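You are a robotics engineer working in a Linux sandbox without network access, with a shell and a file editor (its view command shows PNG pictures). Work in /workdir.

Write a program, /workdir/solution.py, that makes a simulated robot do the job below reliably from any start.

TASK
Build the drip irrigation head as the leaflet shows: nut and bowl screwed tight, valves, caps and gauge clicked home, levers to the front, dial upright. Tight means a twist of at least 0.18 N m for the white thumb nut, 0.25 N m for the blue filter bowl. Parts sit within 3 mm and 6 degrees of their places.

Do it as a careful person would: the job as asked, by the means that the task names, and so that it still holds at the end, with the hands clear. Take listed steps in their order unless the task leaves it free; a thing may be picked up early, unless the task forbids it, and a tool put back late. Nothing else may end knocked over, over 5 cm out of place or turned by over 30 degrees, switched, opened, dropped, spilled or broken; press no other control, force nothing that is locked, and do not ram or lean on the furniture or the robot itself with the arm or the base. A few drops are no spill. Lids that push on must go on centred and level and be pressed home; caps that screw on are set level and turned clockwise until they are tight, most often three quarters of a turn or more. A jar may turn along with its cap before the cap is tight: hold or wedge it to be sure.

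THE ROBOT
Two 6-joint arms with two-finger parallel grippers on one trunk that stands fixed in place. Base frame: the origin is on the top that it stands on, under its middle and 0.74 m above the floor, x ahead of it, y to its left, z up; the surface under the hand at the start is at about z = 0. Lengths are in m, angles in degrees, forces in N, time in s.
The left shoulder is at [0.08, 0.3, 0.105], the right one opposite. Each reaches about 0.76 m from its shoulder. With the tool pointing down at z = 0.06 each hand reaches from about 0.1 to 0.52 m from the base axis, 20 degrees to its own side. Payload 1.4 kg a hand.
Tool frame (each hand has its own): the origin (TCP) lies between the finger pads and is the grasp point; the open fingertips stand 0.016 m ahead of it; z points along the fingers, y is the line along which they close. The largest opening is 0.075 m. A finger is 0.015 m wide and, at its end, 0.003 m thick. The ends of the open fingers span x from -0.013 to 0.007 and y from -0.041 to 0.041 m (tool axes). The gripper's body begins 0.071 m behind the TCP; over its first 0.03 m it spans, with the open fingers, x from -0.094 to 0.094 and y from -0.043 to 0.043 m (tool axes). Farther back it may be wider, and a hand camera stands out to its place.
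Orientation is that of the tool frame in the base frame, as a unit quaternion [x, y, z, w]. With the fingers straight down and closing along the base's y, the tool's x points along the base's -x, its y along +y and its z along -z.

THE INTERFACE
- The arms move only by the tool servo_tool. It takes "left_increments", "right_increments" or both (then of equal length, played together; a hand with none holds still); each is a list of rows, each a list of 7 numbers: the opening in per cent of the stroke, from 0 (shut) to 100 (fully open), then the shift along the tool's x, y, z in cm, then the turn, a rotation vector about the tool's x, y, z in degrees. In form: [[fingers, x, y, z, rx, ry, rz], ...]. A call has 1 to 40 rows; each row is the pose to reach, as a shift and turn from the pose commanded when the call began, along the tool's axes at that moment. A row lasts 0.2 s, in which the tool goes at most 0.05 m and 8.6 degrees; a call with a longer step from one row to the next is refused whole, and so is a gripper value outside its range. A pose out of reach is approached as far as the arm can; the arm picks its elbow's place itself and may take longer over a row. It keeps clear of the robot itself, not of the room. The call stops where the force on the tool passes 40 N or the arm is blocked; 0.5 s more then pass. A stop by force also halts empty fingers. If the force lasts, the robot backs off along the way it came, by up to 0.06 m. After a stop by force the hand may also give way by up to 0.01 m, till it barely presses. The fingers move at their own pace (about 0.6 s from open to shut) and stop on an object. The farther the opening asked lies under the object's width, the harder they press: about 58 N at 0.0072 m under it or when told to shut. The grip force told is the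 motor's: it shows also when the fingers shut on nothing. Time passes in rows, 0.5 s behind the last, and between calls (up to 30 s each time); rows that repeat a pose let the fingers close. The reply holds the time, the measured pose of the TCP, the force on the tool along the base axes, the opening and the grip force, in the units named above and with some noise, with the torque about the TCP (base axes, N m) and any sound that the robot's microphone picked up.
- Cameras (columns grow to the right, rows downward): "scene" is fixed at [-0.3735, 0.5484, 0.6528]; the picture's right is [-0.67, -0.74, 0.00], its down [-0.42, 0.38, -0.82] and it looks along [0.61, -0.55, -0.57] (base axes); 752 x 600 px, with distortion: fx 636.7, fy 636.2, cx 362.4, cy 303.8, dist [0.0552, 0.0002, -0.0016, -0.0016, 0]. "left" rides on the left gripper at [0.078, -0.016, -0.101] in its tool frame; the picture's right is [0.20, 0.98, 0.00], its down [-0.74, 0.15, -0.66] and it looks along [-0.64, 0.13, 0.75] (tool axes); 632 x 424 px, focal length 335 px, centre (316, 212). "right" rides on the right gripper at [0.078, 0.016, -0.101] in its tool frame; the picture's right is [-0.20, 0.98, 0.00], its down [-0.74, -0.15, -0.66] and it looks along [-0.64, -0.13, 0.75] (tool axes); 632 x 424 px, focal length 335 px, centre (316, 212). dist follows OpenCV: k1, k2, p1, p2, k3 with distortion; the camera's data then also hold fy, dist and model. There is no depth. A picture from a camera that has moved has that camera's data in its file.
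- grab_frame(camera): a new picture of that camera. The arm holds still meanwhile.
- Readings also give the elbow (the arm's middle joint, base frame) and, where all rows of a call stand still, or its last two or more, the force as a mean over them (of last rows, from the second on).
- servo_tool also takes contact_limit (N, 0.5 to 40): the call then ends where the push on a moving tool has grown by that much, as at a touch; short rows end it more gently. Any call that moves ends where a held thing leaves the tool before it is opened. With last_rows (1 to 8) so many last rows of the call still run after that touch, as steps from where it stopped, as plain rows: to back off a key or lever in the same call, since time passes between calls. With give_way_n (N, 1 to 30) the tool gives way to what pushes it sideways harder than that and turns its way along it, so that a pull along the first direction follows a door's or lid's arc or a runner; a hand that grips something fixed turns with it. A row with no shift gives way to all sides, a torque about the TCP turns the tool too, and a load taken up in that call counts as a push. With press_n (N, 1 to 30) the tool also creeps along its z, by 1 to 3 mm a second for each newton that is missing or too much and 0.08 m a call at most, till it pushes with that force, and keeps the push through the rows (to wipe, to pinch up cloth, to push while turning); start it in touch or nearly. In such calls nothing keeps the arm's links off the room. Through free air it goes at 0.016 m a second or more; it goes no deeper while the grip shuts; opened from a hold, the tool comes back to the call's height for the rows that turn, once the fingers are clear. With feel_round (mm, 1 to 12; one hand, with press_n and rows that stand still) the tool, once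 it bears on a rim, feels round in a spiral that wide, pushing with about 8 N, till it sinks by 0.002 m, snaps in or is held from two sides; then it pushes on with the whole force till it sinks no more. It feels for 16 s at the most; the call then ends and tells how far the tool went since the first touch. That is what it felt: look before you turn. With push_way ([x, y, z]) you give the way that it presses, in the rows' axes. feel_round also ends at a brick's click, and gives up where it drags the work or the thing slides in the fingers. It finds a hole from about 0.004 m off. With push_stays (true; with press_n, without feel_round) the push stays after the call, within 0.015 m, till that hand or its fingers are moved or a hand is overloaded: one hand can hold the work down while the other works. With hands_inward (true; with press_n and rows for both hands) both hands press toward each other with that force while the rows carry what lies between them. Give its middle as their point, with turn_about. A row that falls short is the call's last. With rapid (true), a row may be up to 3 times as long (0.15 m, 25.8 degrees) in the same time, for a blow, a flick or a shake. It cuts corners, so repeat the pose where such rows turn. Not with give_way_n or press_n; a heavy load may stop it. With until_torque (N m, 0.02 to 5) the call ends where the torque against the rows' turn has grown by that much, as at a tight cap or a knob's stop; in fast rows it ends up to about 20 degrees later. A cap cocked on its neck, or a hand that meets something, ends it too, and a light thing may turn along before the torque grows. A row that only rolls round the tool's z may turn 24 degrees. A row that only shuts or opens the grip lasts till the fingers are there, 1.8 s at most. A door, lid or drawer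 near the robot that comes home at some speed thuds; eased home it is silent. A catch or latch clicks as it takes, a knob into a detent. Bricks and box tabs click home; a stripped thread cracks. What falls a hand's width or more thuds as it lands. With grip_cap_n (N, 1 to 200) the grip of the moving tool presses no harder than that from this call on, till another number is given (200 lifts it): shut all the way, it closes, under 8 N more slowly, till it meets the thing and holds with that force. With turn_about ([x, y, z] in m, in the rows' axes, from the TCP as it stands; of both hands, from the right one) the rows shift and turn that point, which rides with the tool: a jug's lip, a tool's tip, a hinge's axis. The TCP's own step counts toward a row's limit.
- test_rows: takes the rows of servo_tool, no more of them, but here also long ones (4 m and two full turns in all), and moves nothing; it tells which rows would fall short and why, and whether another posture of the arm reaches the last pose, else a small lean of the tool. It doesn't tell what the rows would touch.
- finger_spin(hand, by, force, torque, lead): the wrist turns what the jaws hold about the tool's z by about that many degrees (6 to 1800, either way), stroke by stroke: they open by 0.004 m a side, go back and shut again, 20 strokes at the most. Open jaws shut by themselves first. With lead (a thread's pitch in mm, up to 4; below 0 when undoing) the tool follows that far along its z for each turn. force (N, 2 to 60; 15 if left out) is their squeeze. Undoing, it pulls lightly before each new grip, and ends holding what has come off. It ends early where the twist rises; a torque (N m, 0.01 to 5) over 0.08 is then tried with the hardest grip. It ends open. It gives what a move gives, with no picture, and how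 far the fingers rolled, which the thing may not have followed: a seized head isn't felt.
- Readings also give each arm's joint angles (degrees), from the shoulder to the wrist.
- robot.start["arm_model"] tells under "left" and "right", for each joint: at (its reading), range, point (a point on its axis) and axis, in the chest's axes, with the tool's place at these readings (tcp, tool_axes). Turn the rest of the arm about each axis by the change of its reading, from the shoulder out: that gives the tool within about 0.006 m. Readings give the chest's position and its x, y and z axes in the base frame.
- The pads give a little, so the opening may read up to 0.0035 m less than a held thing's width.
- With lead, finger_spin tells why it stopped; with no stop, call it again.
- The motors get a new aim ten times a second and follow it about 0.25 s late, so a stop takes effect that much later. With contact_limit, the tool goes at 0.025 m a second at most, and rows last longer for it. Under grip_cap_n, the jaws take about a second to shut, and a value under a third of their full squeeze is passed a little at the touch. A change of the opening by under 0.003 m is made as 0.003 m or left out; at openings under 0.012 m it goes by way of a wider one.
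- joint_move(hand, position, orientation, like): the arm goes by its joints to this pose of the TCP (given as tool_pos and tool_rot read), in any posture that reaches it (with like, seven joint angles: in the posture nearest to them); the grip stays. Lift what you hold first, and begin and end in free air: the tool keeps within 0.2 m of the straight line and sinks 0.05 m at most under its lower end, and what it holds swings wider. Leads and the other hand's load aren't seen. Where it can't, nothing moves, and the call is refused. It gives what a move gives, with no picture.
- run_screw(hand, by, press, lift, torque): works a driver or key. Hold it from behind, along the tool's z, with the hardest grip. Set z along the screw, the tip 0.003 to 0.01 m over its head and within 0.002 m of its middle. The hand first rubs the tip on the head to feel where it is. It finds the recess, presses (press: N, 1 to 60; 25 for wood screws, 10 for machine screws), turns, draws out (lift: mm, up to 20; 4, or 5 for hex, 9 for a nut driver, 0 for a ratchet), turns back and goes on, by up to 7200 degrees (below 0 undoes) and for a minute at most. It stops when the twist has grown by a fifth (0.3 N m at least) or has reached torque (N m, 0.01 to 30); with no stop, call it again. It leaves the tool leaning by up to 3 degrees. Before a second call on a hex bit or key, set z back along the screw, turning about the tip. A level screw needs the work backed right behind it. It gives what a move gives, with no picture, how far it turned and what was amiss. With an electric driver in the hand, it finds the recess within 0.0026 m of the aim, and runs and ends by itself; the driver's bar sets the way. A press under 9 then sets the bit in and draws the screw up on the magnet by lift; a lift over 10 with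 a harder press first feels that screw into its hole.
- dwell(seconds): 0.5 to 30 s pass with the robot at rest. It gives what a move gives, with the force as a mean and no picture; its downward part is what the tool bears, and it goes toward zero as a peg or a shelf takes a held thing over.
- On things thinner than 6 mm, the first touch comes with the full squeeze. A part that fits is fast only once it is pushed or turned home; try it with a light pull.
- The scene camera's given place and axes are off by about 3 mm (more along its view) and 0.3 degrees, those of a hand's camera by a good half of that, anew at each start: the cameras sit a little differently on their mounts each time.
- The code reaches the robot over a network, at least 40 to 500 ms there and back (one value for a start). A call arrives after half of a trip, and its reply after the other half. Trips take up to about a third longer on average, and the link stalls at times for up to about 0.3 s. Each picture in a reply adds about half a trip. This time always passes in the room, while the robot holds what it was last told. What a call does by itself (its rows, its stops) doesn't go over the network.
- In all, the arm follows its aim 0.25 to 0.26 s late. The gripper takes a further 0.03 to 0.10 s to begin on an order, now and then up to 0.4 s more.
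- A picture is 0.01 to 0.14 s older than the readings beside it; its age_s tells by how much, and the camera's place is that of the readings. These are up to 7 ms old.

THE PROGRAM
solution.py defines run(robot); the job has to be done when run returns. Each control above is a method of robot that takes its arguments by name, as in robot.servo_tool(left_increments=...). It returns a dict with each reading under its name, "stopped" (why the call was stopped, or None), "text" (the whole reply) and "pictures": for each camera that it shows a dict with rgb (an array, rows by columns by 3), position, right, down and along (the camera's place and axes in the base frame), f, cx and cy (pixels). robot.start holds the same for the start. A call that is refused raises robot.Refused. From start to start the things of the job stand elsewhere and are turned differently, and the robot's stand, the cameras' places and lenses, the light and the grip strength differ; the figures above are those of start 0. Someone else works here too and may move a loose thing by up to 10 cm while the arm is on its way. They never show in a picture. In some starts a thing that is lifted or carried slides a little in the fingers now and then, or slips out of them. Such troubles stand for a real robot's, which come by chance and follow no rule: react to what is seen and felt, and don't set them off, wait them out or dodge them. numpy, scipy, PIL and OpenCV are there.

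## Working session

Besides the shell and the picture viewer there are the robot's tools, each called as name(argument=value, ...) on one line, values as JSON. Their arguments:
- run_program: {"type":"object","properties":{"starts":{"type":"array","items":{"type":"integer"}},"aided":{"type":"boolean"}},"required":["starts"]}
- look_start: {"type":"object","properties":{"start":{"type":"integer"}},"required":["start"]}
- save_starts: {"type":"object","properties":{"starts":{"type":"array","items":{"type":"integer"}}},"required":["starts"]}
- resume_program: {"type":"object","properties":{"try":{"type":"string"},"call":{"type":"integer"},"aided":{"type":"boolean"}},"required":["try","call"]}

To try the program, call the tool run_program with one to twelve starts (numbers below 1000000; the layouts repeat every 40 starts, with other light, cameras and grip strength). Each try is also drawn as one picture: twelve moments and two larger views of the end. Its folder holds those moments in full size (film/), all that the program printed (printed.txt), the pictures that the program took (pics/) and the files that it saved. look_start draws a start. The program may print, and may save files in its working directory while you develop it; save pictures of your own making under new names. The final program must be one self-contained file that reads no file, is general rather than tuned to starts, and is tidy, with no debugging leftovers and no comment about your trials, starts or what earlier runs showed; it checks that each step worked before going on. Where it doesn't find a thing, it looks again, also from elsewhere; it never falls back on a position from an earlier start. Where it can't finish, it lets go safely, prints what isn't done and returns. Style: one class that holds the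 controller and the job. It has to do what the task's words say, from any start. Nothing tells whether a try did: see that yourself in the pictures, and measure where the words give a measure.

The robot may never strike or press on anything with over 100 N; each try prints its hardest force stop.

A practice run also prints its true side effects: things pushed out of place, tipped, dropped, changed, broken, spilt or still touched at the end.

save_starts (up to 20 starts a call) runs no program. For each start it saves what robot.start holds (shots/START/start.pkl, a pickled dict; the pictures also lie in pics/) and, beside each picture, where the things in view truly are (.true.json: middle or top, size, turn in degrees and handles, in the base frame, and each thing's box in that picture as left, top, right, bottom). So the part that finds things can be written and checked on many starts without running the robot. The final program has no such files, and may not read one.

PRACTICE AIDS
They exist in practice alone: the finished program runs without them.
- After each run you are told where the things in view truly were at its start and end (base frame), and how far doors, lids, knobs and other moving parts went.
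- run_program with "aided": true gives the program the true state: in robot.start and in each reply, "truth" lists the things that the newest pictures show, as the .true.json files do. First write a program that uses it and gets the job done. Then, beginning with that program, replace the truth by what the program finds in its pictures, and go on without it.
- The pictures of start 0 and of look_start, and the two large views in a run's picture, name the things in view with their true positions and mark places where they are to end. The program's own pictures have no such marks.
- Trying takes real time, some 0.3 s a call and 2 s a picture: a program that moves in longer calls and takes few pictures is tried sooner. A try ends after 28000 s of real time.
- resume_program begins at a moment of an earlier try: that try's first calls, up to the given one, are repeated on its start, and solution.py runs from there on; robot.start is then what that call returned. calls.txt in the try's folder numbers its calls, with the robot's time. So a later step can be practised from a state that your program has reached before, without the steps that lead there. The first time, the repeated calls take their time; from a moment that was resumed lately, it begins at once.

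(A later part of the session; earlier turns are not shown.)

```bash
cd /workdir && cat src/20_vision.py src/25_find.py
```

```text
# ---------------------------------------------------------------- pictures and models in them

def make_view(picture):
    """A picture freed of lens distortion, with its pinhole camera."""
    rgb = np.ascontiguousarray(picture["rgb"]).astype(np.uint8)
    f, cx, cy = picture["f"], picture["cx"], picture["cy"]
    if picture.get("dist") is not None:
        lens = np.array([[f, 0, cx], [0, picture.get("fy", f), cy], [0, 0, 1.0]])
        ideal = np.array([[f, 0, cx], [0, f, cy], [0, 0, 1.0]])
        maps = cv2.initUndistortRectifyMap(lens, np.array(picture["dist"], float), None, ideal,
                                           rgb.shape[1::-1], cv2.CV_32FC1)
        rgb = cv2.remap(rgb, *maps, cv2.INTER_CUBIC, borderMode=cv2.BORDER_REPLICATE)
    axes = np.array([picture["right"], picture["down"], picture["along"]], float).T
    axes = Rotation.from_matrix(axes).as_matrix()
    return SimpleNamespace(image=cv2.GaussianBlur(rgb.astype(np.float32), (0, 0), 0.6), f=f,
                           centre=np.array([cx, cy]), size=np.array(rgb.shape[1::-1]),
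                           pose=pose(picture["position"], axes), screens=[], steps={})


def project(view, points):
    local = (np.asarray(points) - view.pose[:3, 3]) @ view.pose[:3, :3]
    return view.f * local[..., :2] / np.maximum(local[..., 2:], 1e-3) + view.centre


def rays(view, pixels):
    flat = (np.asarray(pixels) - view.centre) / view.f
    return unit(np.concatenate([flat, np.ones_like(flat[..., :1])], -1)) @ view.pose[:3, :3].T


def on_plane(view, pixels, height):
    way = rays(view, pixels)
    eye = view.pose[:3, 3]
    return eye + way * ((height - eye[2]) / np.minimum(way[..., 2:], -1e-3))


def inside(view, pixels, margin=3):
    return ((pixels >= margin) & (pixels < view.size - 1 - margin)).all(-1)


def sample(image, pixels):
    grid = pixels.reshape(len(pixels), -1, 2).astype(np.float32)
    values = cv2.remap(image, grid[..., 0], grid[..., 1], cv2.INTER_LINEAR, borderMode=cv2.BORDER_REPLICATE)
    return values.reshape(pixels.shape[:-1] + image.shape[2:])


def cast(solids, eye, ways):
    """Distance, number of the solid (-1 for the bench) and colour that each ray meets first."""
    depth = np.where(ways[:, 2] < 0, (-0.0005 - eye[2]) / np.minimum(ways[:, 2], -1e-6), 9.0)
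    which = np.full(len(ways), -1)
    colour = np.tile(np.array(COLOURS["bench"], float), (len(ways), 1))
    to = solids["centre"] - eye
    along = ways @ to.T
    ray, solid = np.nonzero((to * to).sum(1) - along ** 2 < (solids["half"] ** 2).sum(1))
    if not len(ray):
        return depth, which, colour
    axes, half = solids["axes"][solid], solids["half"][solid]
    start = np.einsum("ni,nij->nj", -to, solids["axes"])[solid]
    way = np.einsum("ni,nij->nj", ways[ray], axes) + 1e-12
    entries = (-np.sign(way) * half - start) / way
    leave = ((np.sign(way) * half - start) / way).min(1)
    face = entries.argmax(1)
    enter = entries.max(1)
    normal = -np.sign(way) * np.eye(3)[face]
    a = (way[:, :2] ** 2).sum(1)
    nearest = -(start[:, :2] * way[:, :2]).sum(1) / a
    miss = ((start[:, :2] + nearest[:, None] * way[:, :2]) ** 2).sum(1)
    is_round = solids["round"][solid]
    chord = np.sqrt(np.maximum(half[:, 0] ** 2 - miss, 0) / a)
    wall = is_round & (nearest - chord >= enter)
    enter = np.where(wall, nearest - chord, enter)
    leave = np.where(is_round, np.minimum(leave, nearest + chord), leave)
    chord = np.sqrt(np.maximum(solids["bore"][solid] ** 2 - miss, 0) / a)
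    in_bore = np.abs(enter - nearest) < chord
    enter = np.where(in_bore, nearest + chord, enter)
    radial = unit((start + enter[:, None] * way) * [1, 1, 0])
    normal = np.where(in_bore[:, None], -radial, np.where(wall[:, None], radial, normal))
    shade = (0.76 + 0.24 * (axes[:, 2] * normal).sum(1)) * np.where(in_bore, 0.45, 1)
    hits = np.nonzero((enter < leave) & (enter > 0) & (enter < depth[ray]))[0]
    hits = hits[np.argsort(-enter[hits])]
    depth[ray[hits]], which[ray[hits]] = enter[hits], solid[hits]
    colour[ray[hits]] = solids["colour"][solid[hits]] * shade[hits, None]
    return depth, which, colour


def screen_depth(view, ways):
    """Distance to the robot's own parts along each ray."""
    depth = np.full(len(ways), np.inf)
    for planes in view.screens:
        slope = ways @ planes[:, :3].T + 1e-12
        reach = -(planes[:, :3] @ view.pose[:3, 3] + planes[:, 3]) / slope
        enter = np.where(slope < 0, reach, 0).max(1)
        hit = enter < np.where(slope > 0, reach, np.inf).min(1)
        depth[hit] = np.minimum(depth[hit], enter[hit])
    return depth


def outline_points(solid, eye, step):
    """Points and tangents, in the solid's own frame, along all that may show as an edge."""
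    half = solid["half"]
    points, tangents = [], []

    def line(middle, axis):
        count = max(1, int(round(2 * half[axis] / step)))
        points.append(middle + np.outer((2 * np.arange(count) + 1) / count - 1, np.eye(3)[axis] * half[axis]))
        tangents.append(np.tile(np.eye(3)[axis], (count, 1)))

    if not solid["round"]:
        for axis in range(3):
            for signs in ((0, 1, 1), (0, 1, -1), (0, -1, 1), (0, -1, -1)):
                middle = np.roll(signs, axis) * half
                if ((eye - middle) * middle > 0).any():
                    line(middle, axis)
        return np.vstack(points), np.vstack(tangents)
    for radius in (half[0], solid["bore"]):
        if radius > 0:
            angles = np.linspace(0, 2 * np.pi, max(6, int(2 * np.pi * radius / step)), endpoint=False)
            c, s = np.cos(angles), np.sin(angles)
            for end in (-1, 1):
                points.append(np.c_[radius * c, radius * s, np.full(len(c), end * half[2])])
                tangents.append(np.c_[-s, c, 0 * c])
    distance = np.hypot(*eye[:2])
    if distance > half[0]:
        for side in (-1, 1):
            line(half[0] * heading(np.arctan2(eye[1], eye[0]) + side * np.arccos(half[0] / distance)), 2)
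    return np.vstack(points), np.vstack(tangents)


def colour_code(log_rgb):
    """Brightness and two hue parts, weighted by how far each can be trusted."""
    return log_rgb @ np.array([[0.33, 1.3, 0.65], [0.34, -1.3, 0.65], [0.33, 0, -1.3]], np.float32)


def expected_edges(view, solids, others=None, spacing=4.0):
    """The edges of the solids that the view should show, each with its change of colour."""
    eye = view.pose[:3, 3]
    scene = solids if others is None else np.concatenate([solids, others])
    to = solids["centre"] - eye
    distance, radius = np.linalg.norm(to, axis=1), np.linalg.norm(solids["half"], axis=1)
    cone = np.arctan(np.linalg.norm(view.size) / 2 / view.f) + np.arcsin(np.minimum(radius / distance, 1))
    seen = np.nonzero(solids["traced"] & (to @ view.pose[:3, 2] > distance * np.cos(cone)))[0]
    points, tangents, owners = [np.zeros((0, 3))], [np.zeros((0, 3))], [np.zeros(0, int)]
    for number in seen:
        solid = solids[number]
        step = spacing * distance[number] / view.f * (2.5 if radius[number] > 0.1 else 1)
        p, t = outline_points(solid, -to[number] @ solid["axes"], step)
        points.append(p @ solid["axes"].T + solid["centre"])
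        tangents.append(t @ solid["axes"].T)
        owners.append(np.full(len(p), number))
    points, tangents, owners = np.vstack(points), np.vstack(tangents), np.concatenate(owners)
    pixels = project(view, points)
    keep = inside(view, pixels) & ((points - eye) @ view.pose[:3, 2] > 0.03) & (points[:, 2] > -0.02)
    points, tangents, owners, pixels = points[keep], tangents[keep], owners[keep], pixels[keep]
    run = project(view, points + tangents * 1e-4) - pixels
    normals = unit(run[:, ::-1] * [1, -1])
    ways = rays(view, np.vstack([pixels - 0.8 * normals, pixels + 0.8 * normals]))
    lift = max(0.0, -(points[:, 2].min() if len(points) else 0.0))
    scene = scene.copy()
    scene["centre"][:, 2] += lift
    depth, which, colour = (v.reshape((2, len(points)) + v.shape[1:]) for v in cast(scene, eye + lift * Z, ways))
    range_ = np.linalg.norm(points - eye, axis=1)
    tolerance = 0.003 + np.sqrt(2 * scene["half"][owners, :2].min(1) * range_ / view.f)
    own = (which == owners) & (np.abs(depth - range_) < tolerance)
    change = colour_code(np.log(colour[1] + 12) - np.log(colour[0] + 12))
    change[((which >= 0) & scene["shiny"][which]).any(0) & (colour.min(2) > 70).all(0), 0] = 0
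    hidden = screen_depth(view, ways).reshape(2, -1) < depth
    keep = own.any(0) & (depth > range_ - tolerance).all(0) & ~hidden.any(0)
    keep &= np.linalg.norm(change, axis=1) > 0.1
    keep &= np.linalg.norm(run, axis=1) > 0.2 * 1e-4 * view.f / range_
    return SimpleNamespace(points=points[keep], normals=normals[keep], change=change[keep], owners=owners[keep])


def agreement(step, change):
    """How well the seen steps of colour bear out the expected ones: near 1 for a clear match."""
    size = np.linalg.norm(change, axis=-1)
    along = (step * change).sum(-1) / size
    across = np.sqrt(np.maximum((step * step).sum(-1) - along ** 2, 0))
    return (along - 0.5 * across) / (0.45 * size + 0.03)


def trace_edges(view, edges, pixels, reach):
    """Offset along each normal to the best matching edge in the picture, and its strength."""
    offsets = np.arange(-reach - 2, reach + 2.01, 0.5)
    line = pixels[:, None] + offsets[:, None] * edges.normals[:, None]
    side = (edges.normals[:, ::-1] * [1, -1])[:, None]
    profile = sum(sample(view.image, line + k * side) for k in (-1.2, 0, 1.2)) / 3
    before, after, offsets = profile[:, :-4], profile[:, 4:], offsets[2:-2]
    score = agreement(colour_code(np.log(after + 12) - np.log(before + 12)), edges.change[:, None])
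    peak = (score[:, 1:-1] >= score[:, :-2]) & (score[:, 1:-1] > score[:, 2:])
    merit = np.tanh(np.maximum(score[:, 1:-1], 0)) * np.exp(-0.5 * (offsets[1:-1] / reach) ** 2) * peak
    best = merit.argmax(1) + 1
    rows = np.arange(len(best))
    strength = np.where(peak[rows, best - 1], np.clip(score[rows, best], 0, 1), 0)
    slope = ((after - before) * (after - before)[rows, best][:, None]).sum(-1)
    for _ in range(3):
        best = np.clip(best + (slope[rows, best + 1] > slope[rows, best]) * 1
                       - (slope[rows, best - 1] > slope[rows, best]) * 1, 1, len(offsets) - 2)
    left, middle, right = (slope[rows, best + k] for k in (-1, 0, 1))
    fraction = np.clip(0.5 * (left - right) / np.minimum(left - 2 * middle + right, -1e-6), -1, 1)
    return offsets[best] + 0.5 * fraction, strength


def edge_slopes(view, points, normals, pivot):
    """Pixels that each edge moves along its normal for a twist about the pivot."""
    local = (points - view.pose[:3, 3]) @ view.pose[:3, :3]
    by_local = view.f / local[:, 2:] * np.c_[normals, -(normals * local[:, :2]).sum(1) / local[:, 2]]
    by_point = by_local @ view.pose[:3, :3].T
    return np.c_[by_point, np.cross(points - pivot, by_point)]


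def edge_scores(view, edges, place, coarse):
    """How well some of the edges match the picture at each of the places that place(points) gives."""
    if coarse not in view.steps:
        code = colour_code(np.log(cv2.GaussianBlur(view.image, (0, 0), 0.7 * coarse) + 12))
        gain = (1.1 + 1.1 * coarse) / 8
        view.steps[coarse] = [gain * cv2.Sobel(code, cv2.CV_32F, *d) for d in ((1, 0), (0, 1))]
    chosen = slice(None, None, 1 + len(edges.points) // 260)
    grid = place(edges.points[chosen])
    normals = edges.normals[chosen].astype(np.float32)
    step = sum(sample(image, grid) * normals[:, None, k, None] for k, image in enumerate(view.steps[coarse]))
    return np.clip(agreement(step, edges.change[chosen, None].astype(np.float32)), -0.2, 1).mean(0)


def lattice(*spans):
    return np.stack(np.meshgrid(*spans, indexing="ij"), -1).reshape(-1, len(spans))


def best_shift(view, edges, reach):
    """The shift in the picture, by reach pixels at most, with which the edges match best."""
    stride = 1 if reach <= 8 else 2 if reach <= 40 else 3
    span = np.arange(-(reach // stride), reach // stride + 1) * stride
    shifts = lattice(span, span)
    scores = edge_scores(view, edges, lambda points: project(view, points)[:, None] + shifts, stride)
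    return shifts[(scores - 0.06 * (shifts ** 2).sum(1) / reach ** 2).argmax()]


def fit_model(view, shape, guess, covariance, others=None, search=0, reaches=(6, 4, 2.5, 2)):
    """The pose near the guess at which the shape's edges match the picture.

    The covariance tells how far the guess may be off, as a twist about its origin. With search,
    the best shift within so many pixels is taken first.
    """
    stiffness = np.linalg.inv(covariance)
    found = SimpleNamespace(pose=guess, score=0.0, count=0, information=np.zeros((6, 6)), surprise=0.0)
    for round_, reach in enumerate(((None,) if search else ()) + tuple(reaches)):
        edges = expected_edges(view, placed(shape, found.pose), others, 4.0 if reach else 3.0)
        if len(edges.points) < 8:
            found.score, found.count = 0.0, len(edges.points)
            return found
        pixels = project(view, edges.points)
        if reach is None:
            offset = edges.normals @ best_shift(view, edges, int(search))
            strength, scale = np.ones(len(offset)), 1e3
        else:
            offset, strength = trace_edges(view, edges, pixels, reach)
            scale = 0.35 + 0.2 * reach
        targets = pixels + offset[:, None] * edges.normals
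        local = apply(inverse(found.pose), edges.points)
        noise = (0.6 if reach and reach < 3 else 1.2 if reach else 4.0) * max(1.0, np.sqrt(len(local) / 150))
        for iteration in range(5):
            points = apply(found.pose, local)
            miss = ((targets - project(view, points)) * edges.normals).sum(1)
            width = scale * (3.0, 2.0, 1.4, 1.0, 1.0)[iteration]
            weight = strength * (strength > 0.15) / (1 + (miss / width) ** 2) ** 2 / noise ** 2
            slopes = edge_slopes(view, points, edges.normals, found.pose[:3, 3])
            found.information = slopes.T @ (slopes * weight[:, None])
            drift = twist_between(guess, found.pose)
            found.pose = nudged(found.pose, np.linalg.solve(found.information + stiffness,
                                                            slopes.T @ (weight * miss) - stiffness @ drift))
        merit = np.minimum(np.linalg.norm(edges.change, axis=1), 0.6)
        match = np.minimum(strength / 0.6, 1) * np.exp(-0.5 * (miss / 0.9) ** 2)
        found.score, found.count = float(match @ merit / merit.sum()), len(local)
        found.edges, found.match, found.miss = edges, match, miss
    found.drift = drift = twist_between(guess, found.pose)
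    found.surprise = float(np.sqrt(drift @ stiffness @ drift))
    found.covariance = np.linalg.inv(found.information + stiffness)
    return found



# ---------------------------------------------------------------- finding things

def search_bench(view, shape, seeds, span, others, covariance):
    """The best fit of a shape that stands on the bench within span of one of the seed poses."""
    trials = []
    for seed in seeds:
        edges = expected_edges(view, placed(shape, seed))
        if len(edges.points) < 60:
            continue
        step = 2.5 * length(seed[:3, 3] - view.pose[:3, 3]) / view.f
        shifts = lattice(np.arange(-span[0], span[0], step), np.arange(-span[1], span[1], step), [0])
        scores = edge_scores(view, edges, lambda points: project(view, points[:, None] + shifts), 2)
        trials.append((scores.max() * min(1, len(edges.points) / 200), shifted(seed, shifts[scores.argmax()])))
    trials.sort(key=lambda trial: -trial[0])
    fits = [fit_model(view, shape, guess, covariance, others) for _, guess in trials[:3]]
    return max(fits, key=lambda fit: fit.score * min(1, fit.count / 200), default=None)


def pixel_grid(view, stride):
    return lattice(np.arange(0.0, view.size[1], stride), np.arange(0.0, view.size[0], stride))[:, ::-1]


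def hidden_by(view, solids, stride=6):
    """A mask of the picture: where the solids or the robot's own hand show."""
    pixels = pixel_grid(view, stride)
    ways = rays(view, pixels)
    covered = (cast(solids, view.pose[:3, 3], ways)[1] >= 0) | np.isfinite(screen_depth(view, ways))
    small = covered.reshape(-(-view.size[::-1] // stride)).astype(np.float32)
    scale = np.array([[stride, 0, 0], [0, stride, 0]], float)
    return cv2.warpAffine(small, scale, tuple(view.size), borderMode=cv2.BORDER_REPLICATE) > 0.2


def match_leaflet(views, places):
    """How like the leaflet's print the pictures are, for each place (x, y, yaw) of its lower edge."""
    ink = np.array([[" .+#".index(mark) for mark in line] for line in LEAFLET_PRINT], float).ravel()
    cells = lattice([0], 0.2925 - 0.015 * np.arange(20), 0.2025 - 0.015 * np.arange(28))[:, [0, 2, 1]]
    points = apply(pose(places * [1, 1, 0], about(2, places[:, 2])) @ LEAFLET_LEAN, cells)
    total = np.zeros(len(places))
    for view, dark, free in views:
        pixels = project(view, points)
        weight = sample(free, pixels) * inside(view, pixels)
        count = weight.sum(1, keepdims=True) + 1e-6
        a, b = (v - (v * weight).sum(1, keepdims=True) / count for v in (sample(dark, pixels), ink))
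        likeness = (weight * a * b).sum(1) / np.sqrt(((weight * a * a).sum(1) + 1) * ((weight * b * b).sum(1) + 1))
        total += likeness * np.abs(likeness) * count[:, 0] / len(ink)
    return total


def find_leaflet(views, masks, bench):
    """The pose of the middle of the leaflet's lower edge, and how sure that is."""
    prepared = []
    for view, mask in zip(views, masks):
        blur = 0.006 * view.f / length(apply(bench, [0.3, 0, 0.1]) - view.pose[:3, 3])
        dark = -np.log(cv2.GaussianBlur(view.image.mean(2), (0, 0), blur) + 12)
        prepared.append((view, dark, (~mask).astype(np.float32)))
    places = lattice(np.arange(0.14, 0.42, 0.02), np.arange(-0.45, 0.45, 0.02), np.arange(-24, 25, 8) * DEG)
    places += bench[:3, 3] * [1, 1, 0]
    scores = match_leaflet(prepared, places)
    for size in (1, 0.4):
        steps = lattice(*[np.linspace(-size, size, 5)] * 3) * [0.014, 0.014, 5 * DEG]
        places = (places[np.argsort(-scores)[:6], None] + steps).reshape(-1, 3)
        scores = match_leaflet(prepared, places)
    x, y, yaw = places[scores.argmax()]
    return pose([x, y, 0], about(2, yaw)), scores.max()
```

```bash
cd /workdir && cat src/30_arm.py
```

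```text
# ---------------------------------------------------------------- the arms

JOINT_AXES = (2, 1, 1, 1, 0, 2)
LINKS = np.array([[20, 0, 0], [0, 0, 264], [-60, 0, 245], [0, 0, 74], [0, 0, 0], [44, 0, 166.3]]) * MM
LOWEST = np.array([-120, -80, 14, -87, -85, -117]) * DEG
HIGHEST = np.array([120, 110, 172, 87, 85, 117]) * DEG
STIFFNESS = np.array([80, 80, 80, 10, 10, 10.0])
FRICTION = np.array([0.35, 0.9, 0.85, 0.65, 0.6, 0.55]) * DEG
RUN_UP = np.array([0.6, 1.0, 1.0, 1.0, 0.8, 0.8]) * DEG
BACKLASH = 0.15 * DEG
STROKE = 0.075
PADS = np.array([0, 0, 8]) * MM
FINGERTIP_BALLS = 18

# How far the truth may lie from the readings: the joints' zeros, sag, play and scale, then the places of
# the arm's foot and of its camera. What they leave unexplained changes from posture to posture.
ERROR_SPREAD = np.r_[np.array([1.2, 1.5, 1.5, 2.5, 2.5, 3]) * DEG, np.array([0.01, 0.1, 0.1, 0.4, 0.4, 0.4]) * DEG,
                     np.full(6, 0.15 * DEG), np.full(6, 0.002), np.array([8, 8, 4]) * MM, np.array([0.7, 0.7, 1]) * DEG,
                     np.full(3, 1.7 * MM), np.full(3, 0.2 * DEG)]
UNEXPLAINED = spread([0.5 * MM] * 3, [0.12 * DEG] * 3)


def forward(base, q):
    """Tool poses for the joint angles, with a point on each joint's axis and its direction."""
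    point, axes, points, ways = np.broadcast_to(base, q.shape[:-1] + (3,)), np.eye(3), [], []
    for joint, axis in enumerate(JOINT_AXES):
        axes = axes @ about(axis, q[..., joint])
        points.append(point)
        ways.append(axes[..., axis])
        point = point + axes @ LINKS[joint]
    return pose(point, axes), np.stack(points, -2), np.stack(ways, -2)


def backward(base, tool):
    """Joint angles for tool poses, elbow up. A pose out of reach gives a stretched arm."""
    axes = tool[..., :3, :3]
    wrist = tool[..., :3, 3] - axes @ LINKS[5] - base
    yaw = np.arctan2(wrist[..., 1], wrist[..., 0])
    local = about(2, -yaw) @ axes
    pitch = np.arctan2(local[..., 0, 2], local[..., 2, 2]) % (2 * np.pi)
    out = length(wrist[..., :2]) - LINKS[0, 0] - LINKS[3, 2] * np.sin(pitch)
    up = wrist[..., 2] - LINKS[3, 2] * np.cos(pitch)
    upper, fore = length(LINKS[1:3])
    bend = np.arccos(np.clip((out ** 2 + up ** 2 - upper ** 2 - fore ** 2) / (2 * upper * fore), -1, 1))
    shoulder = np.arctan2(out, up) - np.arctan2(fore * np.sin(bend), upper + fore * np.cos(bend))
    elbow = bend - np.arctan2(LINKS[2, 0], LINKS[2, 2])
    return np.stack([yaw, shoulder, elbow, pitch - shoulder - elbow, -np.arcsin(np.clip(local[..., 1, 2], -1, 1)),
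                     np.arctan2(local[..., 1, 0], local[..., 1, 1])], -1)


def jacobian(base, q, pivot=None):
    """Twist about the pivot, or about the tool, that a turn of each joint makes."""
    tool, points, ways = forward(base, q)
    pivot = tool[..., :3, 3] if pivot is None else pivot
    return np.swapaxes(np.concatenate([np.cross(ways, pivot[..., None, :] - points), ways], -1), -1, -2)


def room_in_joints(q):
    """Angle that is left to the nearest end of a joint's range."""
    return np.minimum(q - LOWEST, HIGHEST - q).min(-1) - np.maximum(35 * DEG - q[..., 2], 0)


def error_causes(q, play):
    """What each joint's error grows with: nothing, its load, its last way of turning and its angle."""
    tool, points, ways = forward(np.zeros(3), q)
    centres = np.stack([points[..., 1, :], points[..., 1:3, :].mean(-2), points[..., 2:4, :].mean(-2),
                        points[..., 3, :], points[..., 4, :], points[..., 5, :] + 0.07 * tool[..., :3, 2]], -2)
    masses = np.array([0, 1.5, 1.0, 0.45, 0.4, 0.7])[:, None]
    beyond = np.cumsum((masses * centres)[..., ::-1, :], -2)[..., ::-1, :] - np.cumsum(masses[::-1], 0)[::-1] * points
    load = (np.cross(beyond, -9.81 * Z) * ways).sum(-1)
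    return np.stack([np.ones_like(q), load, play + 0 * q, q - np.array([0, 30, 90, 50, 0, 0]) * DEG], -2)


def true_angles(errors, q, play):
    return q + (errors[:24].reshape(4, 6) * error_causes(q, play)).sum(-2)


def camera_model(arm, q, play, pivot):
    """Camera poses by the arm's error model, and the twist about the pivot that each error adds."""
    angles = true_angles(arm.errors, q, play)
    tool = motion(arm.base, arm.errors[24:30]) @ forward(arm.base, angles)[0]
    camera = tool @ nudged(arm.mount, arm.errors[30:])
    by_joint = jacobian(arm.base, angles, pivot)[..., None, :] * error_causes(q, play)[..., None, :, :]
    slopes = [by_joint.reshape(q.shape[:-1] + (6, 24))]
    for origin, axes in ((arm.base, np.eye(3) + 0 * tool[..., :3, :3]), (camera[..., :3, 3], tool[..., :3, :3])):
        swing = np.cross(axes, (pivot - origin)[..., None], axis=-2)
        slopes += [np.concatenate([axes, 0 * axes], -2), np.concatenate([swing, axes], -2)]
    return camera, np.concatenate(slopes, -1)


def calibrate(arm):
    """Fits the arm's error model to all that its camera has seen of the fixtures."""
    q, play, pivot, guess, information, pull = (np.array(column) for column in zip(*arm.sightings))
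    blur = np.linalg.inv(np.eye(6) + information @ UNEXPLAINED)
    weight, prior = blur @ information, np.diag(ERROR_SPREAD ** -2.0)
    for _ in range(3):
        camera, slopes = camera_model(arm, q, play, pivot)
        drift = twist_between(pose(pivot), camera @ inverse(guess) @ pose(pivot))
        left = pull - np.einsum("nij,nj->ni", information, drift)
        force = np.einsum("nij,nj->ni", blur, left)
        strain = np.einsum("ni,nij,nj->n", force, np.linalg.pinv(weight, 1e-9), force)
        trust = 1 / (1 + strain / 30) if len(q) > 3 else np.ones(len(q))
        trust[-1] = max(trust[-1], 0.3)
        arm.doubt = np.linalg.inv(prior + np.einsum("n,nia,nij,njb->ab", trust, slopes, weight, slopes, optimize=True))
        step = arm.doubt @ (np.einsum("n,nia,ni->a", trust, slopes, force) - prior @ arm.errors)
        arm.errors = arm.errors + step
    rest = np.linalg.solve(information[-1] + np.linalg.inv(UNEXPLAINED), left[-1] - information[-1] @ slopes[-1] @ step)
    arm.local = SimpleNamespace(q=q[-1], pivot=pivot[-1], twist=rest)


def hand_balls(gap, side):
    """Balls (x, y, z and radius, in the tool frame) that cover the fingers, the gripper and its camera."""
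    finger = [(x, y, z, r) for z, y, r, xs in ((12.5, 1.5, 1.5, (-5, 0, 5.5)), (5, 2, 2.5, (-10, -3, 4.5)),
                                              (-4, 3, 3.5, (-17, -7, 3.5)), (-18, 4.5, 5, (-26, -12, 2)),
                                              (-34, 7.5, 8, (-36, -18, -1)), (-52, 11, 11.5, (-48, -26, -4)))
              for x in xs]
    balls = [(x, sign * (y + gap / 2 / MM), z, r) for x, y, z, r in finger for sign in (-1, 1)]
    balls += [(x, y, -82, 16) for x in (-79, -47, -14) for y in (-28, 0, 28)]
    balls += [(-44, 0, z, 36) for z in (-110, -140)]
    balls += [(80, -16 * side, -104, 21), (48, -11 * side, -108, 12), (20, -6 * side, -108, 12)]
    return np.array(balls) * MM


def link_balls(points):
    """Centres and radii of balls that cover the arm from its upper link to its wrist."""
    shares = ((1, 0.7, 42), (2, 0, 52), (2, 0.33, 45), (2, 0.66, 40), (3, 0, 46), (4, 0, 58))
    centres = [points[..., k, :] + share * (points[..., k + 1, :] - points[..., k, :]) for k, share, _ in shares]
    return np.stack(centres, -2), np.array([radius for _, _, radius in shares]) * MM


def hull_planes(points):
    planes = ConvexHull(np.array(points) * MM).equations
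    return planes[np.unique(planes.round(4), axis=0, return_index=True)[1]]


def hand_screens(tool, gap):
    """The fingers and their carriage as convex sets of planes: what they hide from the hand's camera."""
    levels = ((17.5, (-8, 9), 4.5), (-12, (-31, 9), 9), (-55, (-62, 9), 26), (-72, (-62, 9), 28))
    screens = [hull_planes([(x, y, z) for x in (-95, 8) for y in (-75, 75) for z in (-61, -92)])]
    for sign in (-1, 1):
        for section in (levels[:2], levels[1:]):
            screens.append(hull_planes([(x, sign * (gap / 2 / MM + y), z)
                                        for z, xs, thick in section for x in xs for y in (-1.5, thick)]))
    return [planes @ inverse(tool) for planes in screens]


def grasps_of(kind, azimuths, tilts):
    """Tool poses in the part's frame, closing across its axis: turned about it, and tilted from its top."""
    azimuth, tilt = lattice(azimuths, tilts).T
    beyond = 0.0015 + 0.006 * np.abs(np.cos(tilt)) + 0.007 * np.abs(np.sin(tilt))
    height = np.where(np.cos(tilt) >= 0, np.maximum(kind.grip, kind.free[0] + beyond),
                      np.minimum(kind.grip, kind.free[1] - beyond))
    return pose(np.outer(height, Z), about(2, azimuth) @ about(1, np.pi - tilt)) @ pose(-PADS)
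```

```bash
cd /workdir && cat src/40_job.py
```

```text
# ---------------------------------------------------------------- the controller and the job

class Trouble(Exception):
    """A step that did not work."""


class Assembler:
    """Drives both arms, keeps a picture of the bench and works through the leaflet."""

    def __init__(self, robot):
        self.robot = robot
        self.random = np.random.default_rng(1)
        self.arms = [self.make_arm("left", 1), self.make_arm("right", -1)]
        self.bench = None
        self.leaflet = joined()
        self.parts = []
        self.read(robot.start)
        for arm in self.arms:
            arm.aim = arm.q.copy()
        feet = [placed(ARM_FOOT, pose(arm.base * [1, 1, 0])) for arm in self.arms]
        self.frame = joined(MAST, *feet)

    # ------------------------------------------------------------ readings and the arms' true places

    def make_arm(self, name, side):
        start = self.robot.start
        shoulder = np.array(start["arm_model"][name]["point"])
        base = np.array(start["chest position"]) + np.r_[shoulder[0, :2], shoulder[1, 2]]
        tool = pose(start[name + "_tool_pos"], Rotation.from_quat(start[name + "_tool_rot"]).as_matrix())
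        return SimpleNamespace(
            name=name, side=side, base=base, mount=inverse(tool) @ make_view(start["pictures"][name]).pose,
            errors=np.zeros(len(ERROR_SPREAD)), doubt=spread(ERROR_SPREAD), sightings=[], local=None,
            q=None, aim=None, lags=np.outer([-1, 1], FRICTION), way=np.zeros(6), play=np.zeros(6),
            gap=STROKE, opening=STROKE, load=None, grasp=None)

    def read(self, reply):
        """Takes in the readings; the tool's pose refines the coarser joint angles."""
        weights = np.r_[[1 / (0.1 * MM)] * 3, [1 / (0.06 * DEG)] * 3]
        for arm in self.arms:
            angles = np.delete(reply[arm.name + "_joint angles"], 2) - np.array([0, 0, 0, 0, 90, 0])
            q = angles * DEG * [-arm.side, 1, 1, 1, -arm.side, -arm.side]
            tool = pose(reply[arm.name + "_tool_pos"], Rotation.from_quat(reply[arm.name + "_tool_rot"]).as_matrix())
            slopes = weights[:, None] * jacobian(arm.base, q)
            miss = weights * twist_between(forward(arm.base, q)[0], tool)
            q = q + np.linalg.solve(slopes.T @ slopes + np.eye(6) / (0.035 * DEG) ** 2, slopes.T @ miss)
            if arm.q is not None:
                arm.play = np.clip(arm.play + (q - arm.q) / BACKLASH, -1, 1)
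            arm.q, arm.gap = q, reply[arm.name + "_finger_gap"]
            arm.force = np.array(reply[arm.name + "_ft_force"])
        return reply

    @staticmethod
    def correction(arm, q):
        """The change of frame from the plain model to the truth, with what the last picture has added."""
        stand = motion(arm.base, arm.errors[24:30])
        if arm.local is None:
            return stand
        away = length((np.reshape(q, (-1, 6))[0] - arm.local.q) * [1.5, 1.5, 1.5, 1, 1, 1])
        return motion(arm.local.pivot, arm.local.twist * np.exp(-(away / 0.9) ** 2)) @ stand

    def tool_of(self, arm, q=None):
        """Where the tool truly is, now or at those joint readings."""
        q = arm.q if q is None else q
        return self.correction(arm, q) @ forward(arm.base, true_angles(arm.errors, q, arm.play))[0]

    def angles_for(self, arm, tools):
        """The joint readings at which the tool truly is at those poses."""
        q = backward(arm.base, tools)
        for _ in range(2):
            plain = backward(arm.base, inverse(self.correction(arm, q)) @ tools)
            q = plain - (true_angles(arm.errors, q, arm.play) - q)
        return q

    # ------------------------------------------------------------ room to move

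    def other(self, arm):
        return self.arms[arm is self.arms[0]]

    def arm_solids(self, arm):
        tool = self.tool_of(arm)
        points = forward(arm.base, true_angles(arm.errors, arm.q, arm.play))[1]
        links = [beam(points[k] - 0.04 * unit(points[k + 1] - points[k]),
                      points[k + 1] + 0.04 * unit(points[k + 1] - points[k]), radius)
                 for k, radius in ((1, 52), (2, 60), (3, 62))]
        return joined(*links, placed(HAND, tool))

    def fixed_solids(self):
        fitted = [placed(part.kind.shape, part.pose) for part in self.parts if part.fitted]
        return joined(placed(FIXTURES, self.bench), *fitted)

    def loose_solids(self, but=None):
        held = [arm.load for arm in self.arms]
        return joined(*[placed(part.kind.shape, part.pose) for part in self.parts
                        if not part.fitted and part is not but and not any(part is load for load in held)])

    def obstacles(self, arm, but=None):
        fixtures = joined() if self.bench is None else placed(FIXTURES, self.bench)
        parts = [placed(part.kind.shape, part.pose) for part in self.parts
                 if part is not but and not any(part is a.load for a in self.arms)]
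        return joined(fixtures, *parts, self.leaflet, self.frame, self.arm_solids(self.other(arm)))

    def rooms(self, arm, q, solids, gap=None, load=None):
        """Distance from each ball of the arm, in each of the postures, to the solids, the bench and itself."""
        q = np.reshape(q, (-1, 6))
        tools, points, _ = forward(arm.base, true_angles(arm.errors, q, arm.play))
        stand = motion(arm.base, arm.errors[24:30])
        hand = hand_balls(arm.gap if gap is None else gap, arm.side)
        hand = hand if load is None else np.vstack([hand, load])
        links, link_radii = link_balls(apply(stand, points))
        centres = np.concatenate([apply(stand @ tools, hand[:, :3]), links], 1)
        room = np.minimum(distance_to(solids, centres.reshape(-1, 3)).reshape(centres.shape[:2]), centres[..., 2])
        upper = (points[:, 2] - points[:, 1])[:, None]
        offset = centres[:, :len(hand)] - points[:, None, 1]
        along = np.clip((offset * upper).sum(-1, keepdims=True) / LINKS[1, 2] ** 2, 0, 1)
        own = np.minimum(length(offset - along * upper) - 0.052, length(offset) - 0.07)
        room[:, :len(hand)] = np.minimum(room[:, :len(hand)], own)
        return room - np.r_[hand[:, 3], link_radii]

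    def clearance(self, arm, q, solids, gap=None, load=None):
        return self.rooms(arm, q, solids, gap, load).min(1)

    @staticmethod
    def load_balls(kind, grasp):
        heights = np.arange(0.003, kind.height, 0.015)
        radius = max(kind.width / 2, 0.016)
        return np.c_[apply(grasp, np.outer(heights, Z)), np.full(len(heights), radius)]

    def route(self, arm, goal):
        """Postures that lead to the goal through free air."""
        solids = self.obstacles(arm)
        load = None if arm.load is None else self.load_balls(arm.load.kind, arm.grasp)
        ends = np.array([arm.q, goal])
        end_room = self.clearance(arm, ends, solids, load=load)
        end_points = forward(arm.base, ends)[0][:, :3, 3]

        def shortfall(path):
            corners = np.array([arm.q] + path)
            steps = np.concatenate([np.linspace(a, b, 2 + int(np.abs(b - a).max() / (2.5 * DEG)))
                                    for a, b in zip(corners, corners[1:])])
            away = length(forward(arm.base, steps)[0][:, None, :3, 3] - end_points)
            wanted = np.minimum((end_room - 0.002 + 0.2 * away).min(1), 0.025)
            return (wanted - self.clearance(arm, steps, solids, load=load)).max()

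        def raised(q, angle):
            return np.clip(q - angle * DEG * np.array([0, 1, 0, 0, 0, 0]), LOWEST, HIGHEST)

        paths = [[goal]] + [[raised(arm.q, a), raised(goal, b), goal] for a, b in
                            ((8, 8), (18, 18), (8, 25), (25, 8), (30, 30), (45, 45))]
        for _ in range(40):
            vias = [raised(q, self.random.uniform(0, 45)) + self.random.normal(0, 15 * DEG, 6) for q in ends]
            paths.append([*np.clip(vias, LOWEST, HIGHEST), goal])
        least = np.inf, None
        for path in paths:
            missing = shortfall(path)
            if missing <= 0:
                return path
            least = min(least, (missing, path), key=lambda pair: pair[0])
        if least[0] > 0.01:
            raise Trouble("there is no free way for the %s arm" % arm.name)
        return least[1]

    # ------------------------------------------------------------ moving

    def drive(self, arm, aims, pace=1.0, hold=1, **options):
        """Plays joint aims as rows of the tool, and returns the last reply."""
        steps, last = [], arm.aim
        for aim in np.clip(aims, LOWEST - 0.8 * DEG, HIGHEST + 0.8 * DEG):
            tools = forward(arm.base, np.linspace(last, aim, 9))[0]
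            twists = twist_between(tools[:-1], tools[1:])
            rows = 8 * max(length(twists[:, :3]).max() / 0.044, length(twists[:, 3:]).max() / (8 * DEG))
            steps += list(np.linspace(last, aim, 2 + int(rows / pace))[1:])
            last = aim
        steps += [last] * hold
        for first in range(0, len(steps), 40):
            chunk = np.array(steps[first:first + 40])
            moves = inverse(forward(arm.base, arm.aim)[0]) @ forward(arm.base, chunk)[0]
            rows = np.c_[np.full(len(chunk), 100 * arm.opening / STROKE), moves[:, :3, 3] * 100,
                         turn_vector(moves[:, :3, :3]) / DEG]
            reply = self.read(self.robot.servo_tool(**{arm.name + "_increments": rows.tolist()}, **options))
            arm.aim = chunk[-1]
            self.robot.note("aim", arm=arm.name, aim=arm.aim, q=arm.q, way=arm.way)  # dev
            if reply["stopped"]:
                arm.aim, arm.way = arm.q.copy(), np.zeros(6)
                break
            if "out of reach" in reply["text"]:
                self.resume_control(arm)
                raise Trouble("the %s arm fell short" % arm.name)
        return reply

    def follow(self, arm, path, pace=1.0, hold=1, touching=False, **options):
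        """Goes through the postures, leading each joint by as much as its friction holds it back."""
        aims, last, lead, turned_at = [], arm.q, arm.aim - arm.q, arm.q
        for q in path:
            way = np.where(np.abs(q - last) > 0.03 * DEG, np.sign(q - last), arm.way)
            turned_at = np.where(way != arm.way, last, turned_at)
            new_lead = np.where(way > 0, arm.lags[1], arm.lags[0]) * np.abs(way)
            if np.abs(q - last).max() < 15 * DEG and np.abs(new_lead - lead).max() > 0.4 * DEG:
                aims.append(last + new_lead)
            aims.append(q + new_lead)
            last, lead, arm.way = q, new_lead, way
        reply = self.drive(arm, aims, pace, hold, **options)
        moved = (arm.q - turned_at) * arm.way
        arm.play = np.where(moved > 2 * BACKLASH, arm.way, arm.play)
        if not touching and not reply["stopped"]:
            lag = np.clip((arm.aim - arm.q) * arm.way, 0.2 * FRICTION, 2.6 * FRICTION) * arm.way
            for row, sign in enumerate((-1, 1)):
                arm.lags[row] = np.where((moved > 0.25 * DEG) & (arm.way == sign), lag, arm.lags[row])
        return reply

    def travel(self, arm, goal, pace=1.0):
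        reply = self.follow(arm, self.route(arm, goal), pace, hold=2)
        if reply["stopped"] or np.abs(arm.q - goal).max() > 6 * DEG:
            raise Trouble("the %s arm was held up on its way" % arm.name)

    def glide(self, arm, goal, pace=0.35, **options):
        """Takes the tool to its goal along a straight line."""
        start = self.tool_of(arm)
        twist = twist_between(start, goal)
        count = 1 + int(max(length(twist[:3]) / 0.012, length(twist[3:]) / (4 * DEG)))
        tools = np.array([nudged(start, twist * (k + 1) / count) for k in range(count)])
        return self.follow(arm, list(self.angles_for(arm, tools)), pace, **options)

    def arrive(self, arm, goal, way, point=PADS, within=0.8 * MM):
        """Brings the tool to its goal along the way given, and then trims the place of that point.

        A joint at rest sticks and then jumps, so all joints take a short run-up. Only the first joint and
        the wrist run smoothly enough for the trimming.
        """
        q, before = self.angles_for(arm, np.array([goal, shifted(goal, -0.008 * way)]))
        run_up = np.where(q >= before, 1, -1) * np.maximum(np.abs(q - before), RUN_UP)
        run_up[[0, 4, 5]] = np.where(np.abs(q - before) < RUN_UP / 2, RUN_UP, run_up)[[0, 4, 5]]
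        self.follow(arm, [q - run_up, q - 0.5 * run_up, q], hold=2)
        self.trim(arm, goal, way, point, within)

    def trim(self, arm, goal, way, point, within):
        across = np.eye(3) - np.outer(way, way)
        for _ in range(4):
            place = apply(self.tool_of(arm), point)
            miss = across @ (apply(goal, point) - place)
            self.robot.note("miss", miss=miss)  # dev
            if length(miss) < within:
                return
            step = np.zeros(6)
            step[[0, 3]] = np.linalg.lstsq(across @ jacobian(arm.base, arm.q, place)[:3, [0, 3]], miss, rcond=None)[0]
            step = np.clip(step, -1.2 * DEG, 1.2 * DEG)
            turned = (np.abs(step) > 0.06 * DEG) & (np.sign(step) != arm.way)
            arm.way = np.where(turned, np.sign(step), arm.way)
            lead = np.where(turned, 0.8 * np.where(step > 0, arm.lags[1], arm.lags[0]), arm.aim - arm.q)
            self.drive(arm, [arm.q + step + lead], hold=2)
        self.robot.note("miss", miss=across @ (apply(goal, point) - apply(self.tool_of(arm), point)))  # dev

    def leaning(self, arm, tool, point):
        """Joint readings that bring the point where that pose has it, with the tool leaning if it has to."""
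        pivot = apply(tool, point)
        axis = np.cross(unit((pivot - arm.base) * [1, 1, 0]), Z)
        q = self.angles_for(arm, np.array([motion(pivot, np.r_[0, 0, 0, lean * DEG * axis]) @ tool
                                           for lean in range(0, 40, 2)]))
        return q[np.argmax(np.minimum(room_in_joints(q), 1.5 * DEG))]

    def set_fingers(self, arm, opening, rows=2, **options):
        arm.opening = float(np.clip(opening, 0, STROKE))
        return self.drive(arm, [arm.aim], hold=rows - 1, **options)

    def resume_control(self, arm):
        """Makes the arm's aim known again, after the robot has moved it in a way of its own."""
        goal = np.clip(arm.q, LOWEST, HIGHEST)
        tool = forward(arm.base, goal)[0]
        self.read(self.robot.joint_move(hand=arm.name, position=tool[:3, 3].tolist(),
                                        orientation=Rotation.from_matrix(tool[:3, :3]).as_quat().tolist()))
        arm.aim, arm.way = goal, np.zeros(6)

    # ------------------------------------------------------------ looking

    def aim_view(self, arm, view, camera):
        view.pose = camera
        view.screens = hand_screens(camera @ inverse(nudged(arm.mount, arm.errors[30:])), arm.gap)

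    def look(self, arm):
        """A picture by the hand's camera, whose place is found from the fixtures that it shows."""
        reply = self.robot.grab_frame(camera=arm.name)
        self.truth = reply.get("truth")  # dev
        view = make_view(reply["pictures"][arm.name])
        arm.q = backward(arm.base, view.pose @ inverse(arm.mount))
        guess = self.tool_of(arm) @ nudged(arm.mount, arm.errors[30:])
        pivot = guess[:3, 3] + 0.15 * guess[:3, 2]
        slopes = camera_model(arm, arm.q, arm.play, pivot)[1]
        doubt = 2 * (slopes @ arm.doubt @ slopes.T + UNEXPLAINED)
        self.aim_view(arm, view, guess)
        shape = placed(self.fixed_solids(), pose(-pivot))
        others = joined(self.loose_solids(), self.arm_solids(self.other(arm)), self.frame)
        if arm.load is not None:
            others = joined(others, placed(arm.load.kind.shape, self.tool_of(arm) @ arm.grasp))
        reach = 2.5 * view.f * (np.sqrt(np.trace(doubt[3:, 3:])) + np.sqrt(np.trace(doubt[:3, :3])) / 0.25) / 2
        reach = int(np.clip(reach, 6, 66))
        fits = []
        for roll in (0, -3.5, 3.5) if reach > 30 else (0,):
            start = pose(pivot, turn(roll * DEG * guess[:3, 2]))
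            fit = fit_model(view, shape, start, doubt, others, reach, (10, 6, 4, 2.5, 2) if reach > 12 else (4, 2.5, 2))
            fits.append((fit, start))
        fit, start = max(fits, key=lambda pair: pair[0].score)
        view.anchored = fit.score > 0.42 and fit.count > 60 and fit.surprise < 6
        if view.anchored:
            pull = -(fit.information + np.linalg.inv(doubt)) @ fit.drift
            arm.sightings.append((arm.q, arm.play, pivot, pose(pivot) @ inverse(start) @ guess, fit.information, pull))
            calibrate(arm)
            self.aim_view(arm, view, self.tool_of(arm) @ nudged(arm.mount, arm.errors[30:]))
        print("  look", arm.name, "score %.2f n %d reach %d surprise %.1f" % (fit.score, fit.count, reach, fit.surprise), "moved", (twist_between(pose(pivot), view.pose @ inverse(guess) @ pose(pivot)) / np.r_[[MM] * 3, [DEG] * 3]).round(1))  # dev
        self.robot.note("look", arm=arm.name, camera=view.pose, q=arm.q, play=arm.play, gap=arm.gap, bench=self.bench, tool=self.tool_of(arm), score=fit.score, anchored=view.anchored, sighting=arm.sightings[-1] if view.anchored else None, load=None if arm.load is None else (arm.load.kind.name, arm.grasp), parts=[(p.kind.name, p.pose, p.fitted) for p in self.parts if p is not arm.load])  # dev
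        return view

    def viewpoints(self, arm, points, lowest=0.2, count=2500):
        """Postures high over the bench, and which of the points the camera sees well from each."""
        q = self.random.uniform(np.array([-115, -25, 45, 35, -35, -110]) * DEG,
                                np.array([115, 45, 125, 86, 35, 110]) * DEG, (count, 6))
        tools = forward(arm.base, q)[0]
        cameras = tools @ arm.mount
        keep = (tools[:, 2, 3] > lowest) & (cameras[:, 2, 3] < lowest + 0.24) & (cameras[:, 2, 2] < -0.45)
        keep &= arm.side * tools[:, 1, 3] > 0.03
        q, cameras = q[keep], cameras[keep]
        keep = self.clearance(arm, q, self.obstacles(arm)) > 0.028
        q, cameras = q[keep], cameras[keep]
        local = apply(inverse(cameras), points)
        across, down = np.moveaxis(local[..., :2] / np.maximum(local[..., 2:], 1e-3), -1, 0)
        seen = (np.abs(across) < 0.82) & (down > -0.54) & ((down < -0.2) | (np.abs(across) < 0.15) & (down < 0.3))
        seen &= (length(local) < 0.55) & (cameras[:, None, 2, 3] > 0.6 * length(local))
        return q, seen

    def park(self, arm):
        self.travel(arm, np.array([55 * arm.side, -20, 100, 70, 0, 0]) * DEG)

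    def scene_view(self):
        view = make_view(self.robot.grab_frame(camera="scene")["pictures"]["scene"])
        view.pose = self.scene_correction @ view.pose
        return view

    def robot_solids(self):
        return joined(self.frame, *[self.arm_solids(arm) for arm in self.arms])

    def find_bench(self):
        """Finds the manifold, with the rack and the ring's stand, in the scene camera's picture."""
        view = make_view(self.robot.start["pictures"]["scene"])
        seeds = [pose([0.26, y, 0]) for y in np.arange(-0.35, 0.36, 0.14)]
        doubt = spread([0.01, 0.01, 0.002], [0.3 * DEG, 0.3 * DEG, 2 * DEG])
        fit = search_bench(view, FIXTURES, seeds, (0.12, 0.08), self.robot_solids(), doubt)
        yaw = turn_vector(fit.pose[:3, :3])[2]
        self.bench = pose(fit.pose[:3, 3] * [1, 1, 0], about(2, yaw))
        self.scene_correction = self.bench @ inverse(fit.pose)
        view.pose = self.scene_correction @ view.pose
        place, sure = find_leaflet([view], [hidden_by(view, self.robot_solids())], self.bench)
        self.leaflet = placed(LEAFLET, place)

    # ------------------------------------------------------------ choosing a grasp

    def grasp_costs(self, arm, part, place, grasps, shifts, gap):
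        """What speaks against each grasp of the part at that place, and at the shifts (up, back) from it."""
        tools = place @ grasps
        costs = np.full(len(tools), np.inf)
        chosen = np.nonzero((tools[:, 2, 2] < -np.cos(56 * DEG)) & (np.abs(tools[:, 2, 1]) < 0.3))[0]
        stages = np.array([shifted(tools[chosen], up * Z - back * tools[chosen, :3, 2]) for up, back in shifts])
        q = backward(arm.base, stages)
        near = room_in_joints(q).min(0) > -6 * DEG
        chosen, stages = chosen[near], stages[:, near]
        if not len(chosen):
            return costs
        q = self.angles_for(arm, stages)
        spare = room_in_joints(q).min(0)
        rooms = self.rooms(arm, q, self.obstacles(arm, but=part), gap).reshape(q.shape[:2] + (-1,)).min(0)
        rooms[:, FINGERTIP_BALLS:] -= 0.002
        cost = 2 * np.maximum(1 - spare / (7 * DEG), 0) ** 2 + 0.4 * (np.maximum(1 - rooms / 0.014, 0) ** 2).sum(1)
        cost += (np.arccos(-tools[chosen, 2, 2].clip(-1, 1)) / (40 * DEG)) ** 2 + (tools[chosen, 2, 1] / 0.15) ** 2
        cost += 0.15 * (q[0, :, 5] / (90 * DEG)) ** 2 + (length(stages[0, :, :2, 3] - arm.base[:2]) / 0.45) ** 4
        costs[chosen] = np.where((spare > 1.0 * DEG) & (rooms.min(1) > 0), cost, np.inf)
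        return costs

    # ------------------------------------------------------------ picking up

    def refit(self, view, part, doubt, search):
        others = joined(self.fixed_solids(), self.loose_solids(but=part))
        return fit_model(view, part.kind.shape, part.pose, doubt, others, search)

    def fit_load(self, arm, view):
        """Measures how the held part sits in the fingers."""
        tool = self.tool_of(arm)
        frame = np.kron(np.eye(2), tool[:3, :3])
        kind, guess = arm.load.kind, tool @ arm.grasp
        others = joined(self.fixed_solids(), self.loose_solids())
        doubt = spread_at(spread([2 * MM, 1.5 * MM, 1.5 * MM], [(5 if kind is RING else 1) * DEG, 4 * DEG, 2 * DEG]), tool @ pose(PADS), guess[:3, 3])
        fit = fit_model(view, kind.shape, guess, doubt, others, 10)
        print("  load", kind.name, "score %.2f n %d surprise %.1f" % (fit.score, fit.count, fit.surprise), (frame.T @ twist_between(guess, fit.pose)) / np.r_[[MM] * 3, [DEG] * 3])  # dev
        self.robot.note("load", pose=fit.pose)  # dev
        if fit.score > 0.3:
            arm.grasp = inverse(tool) @ fit.pose
        return fit
```

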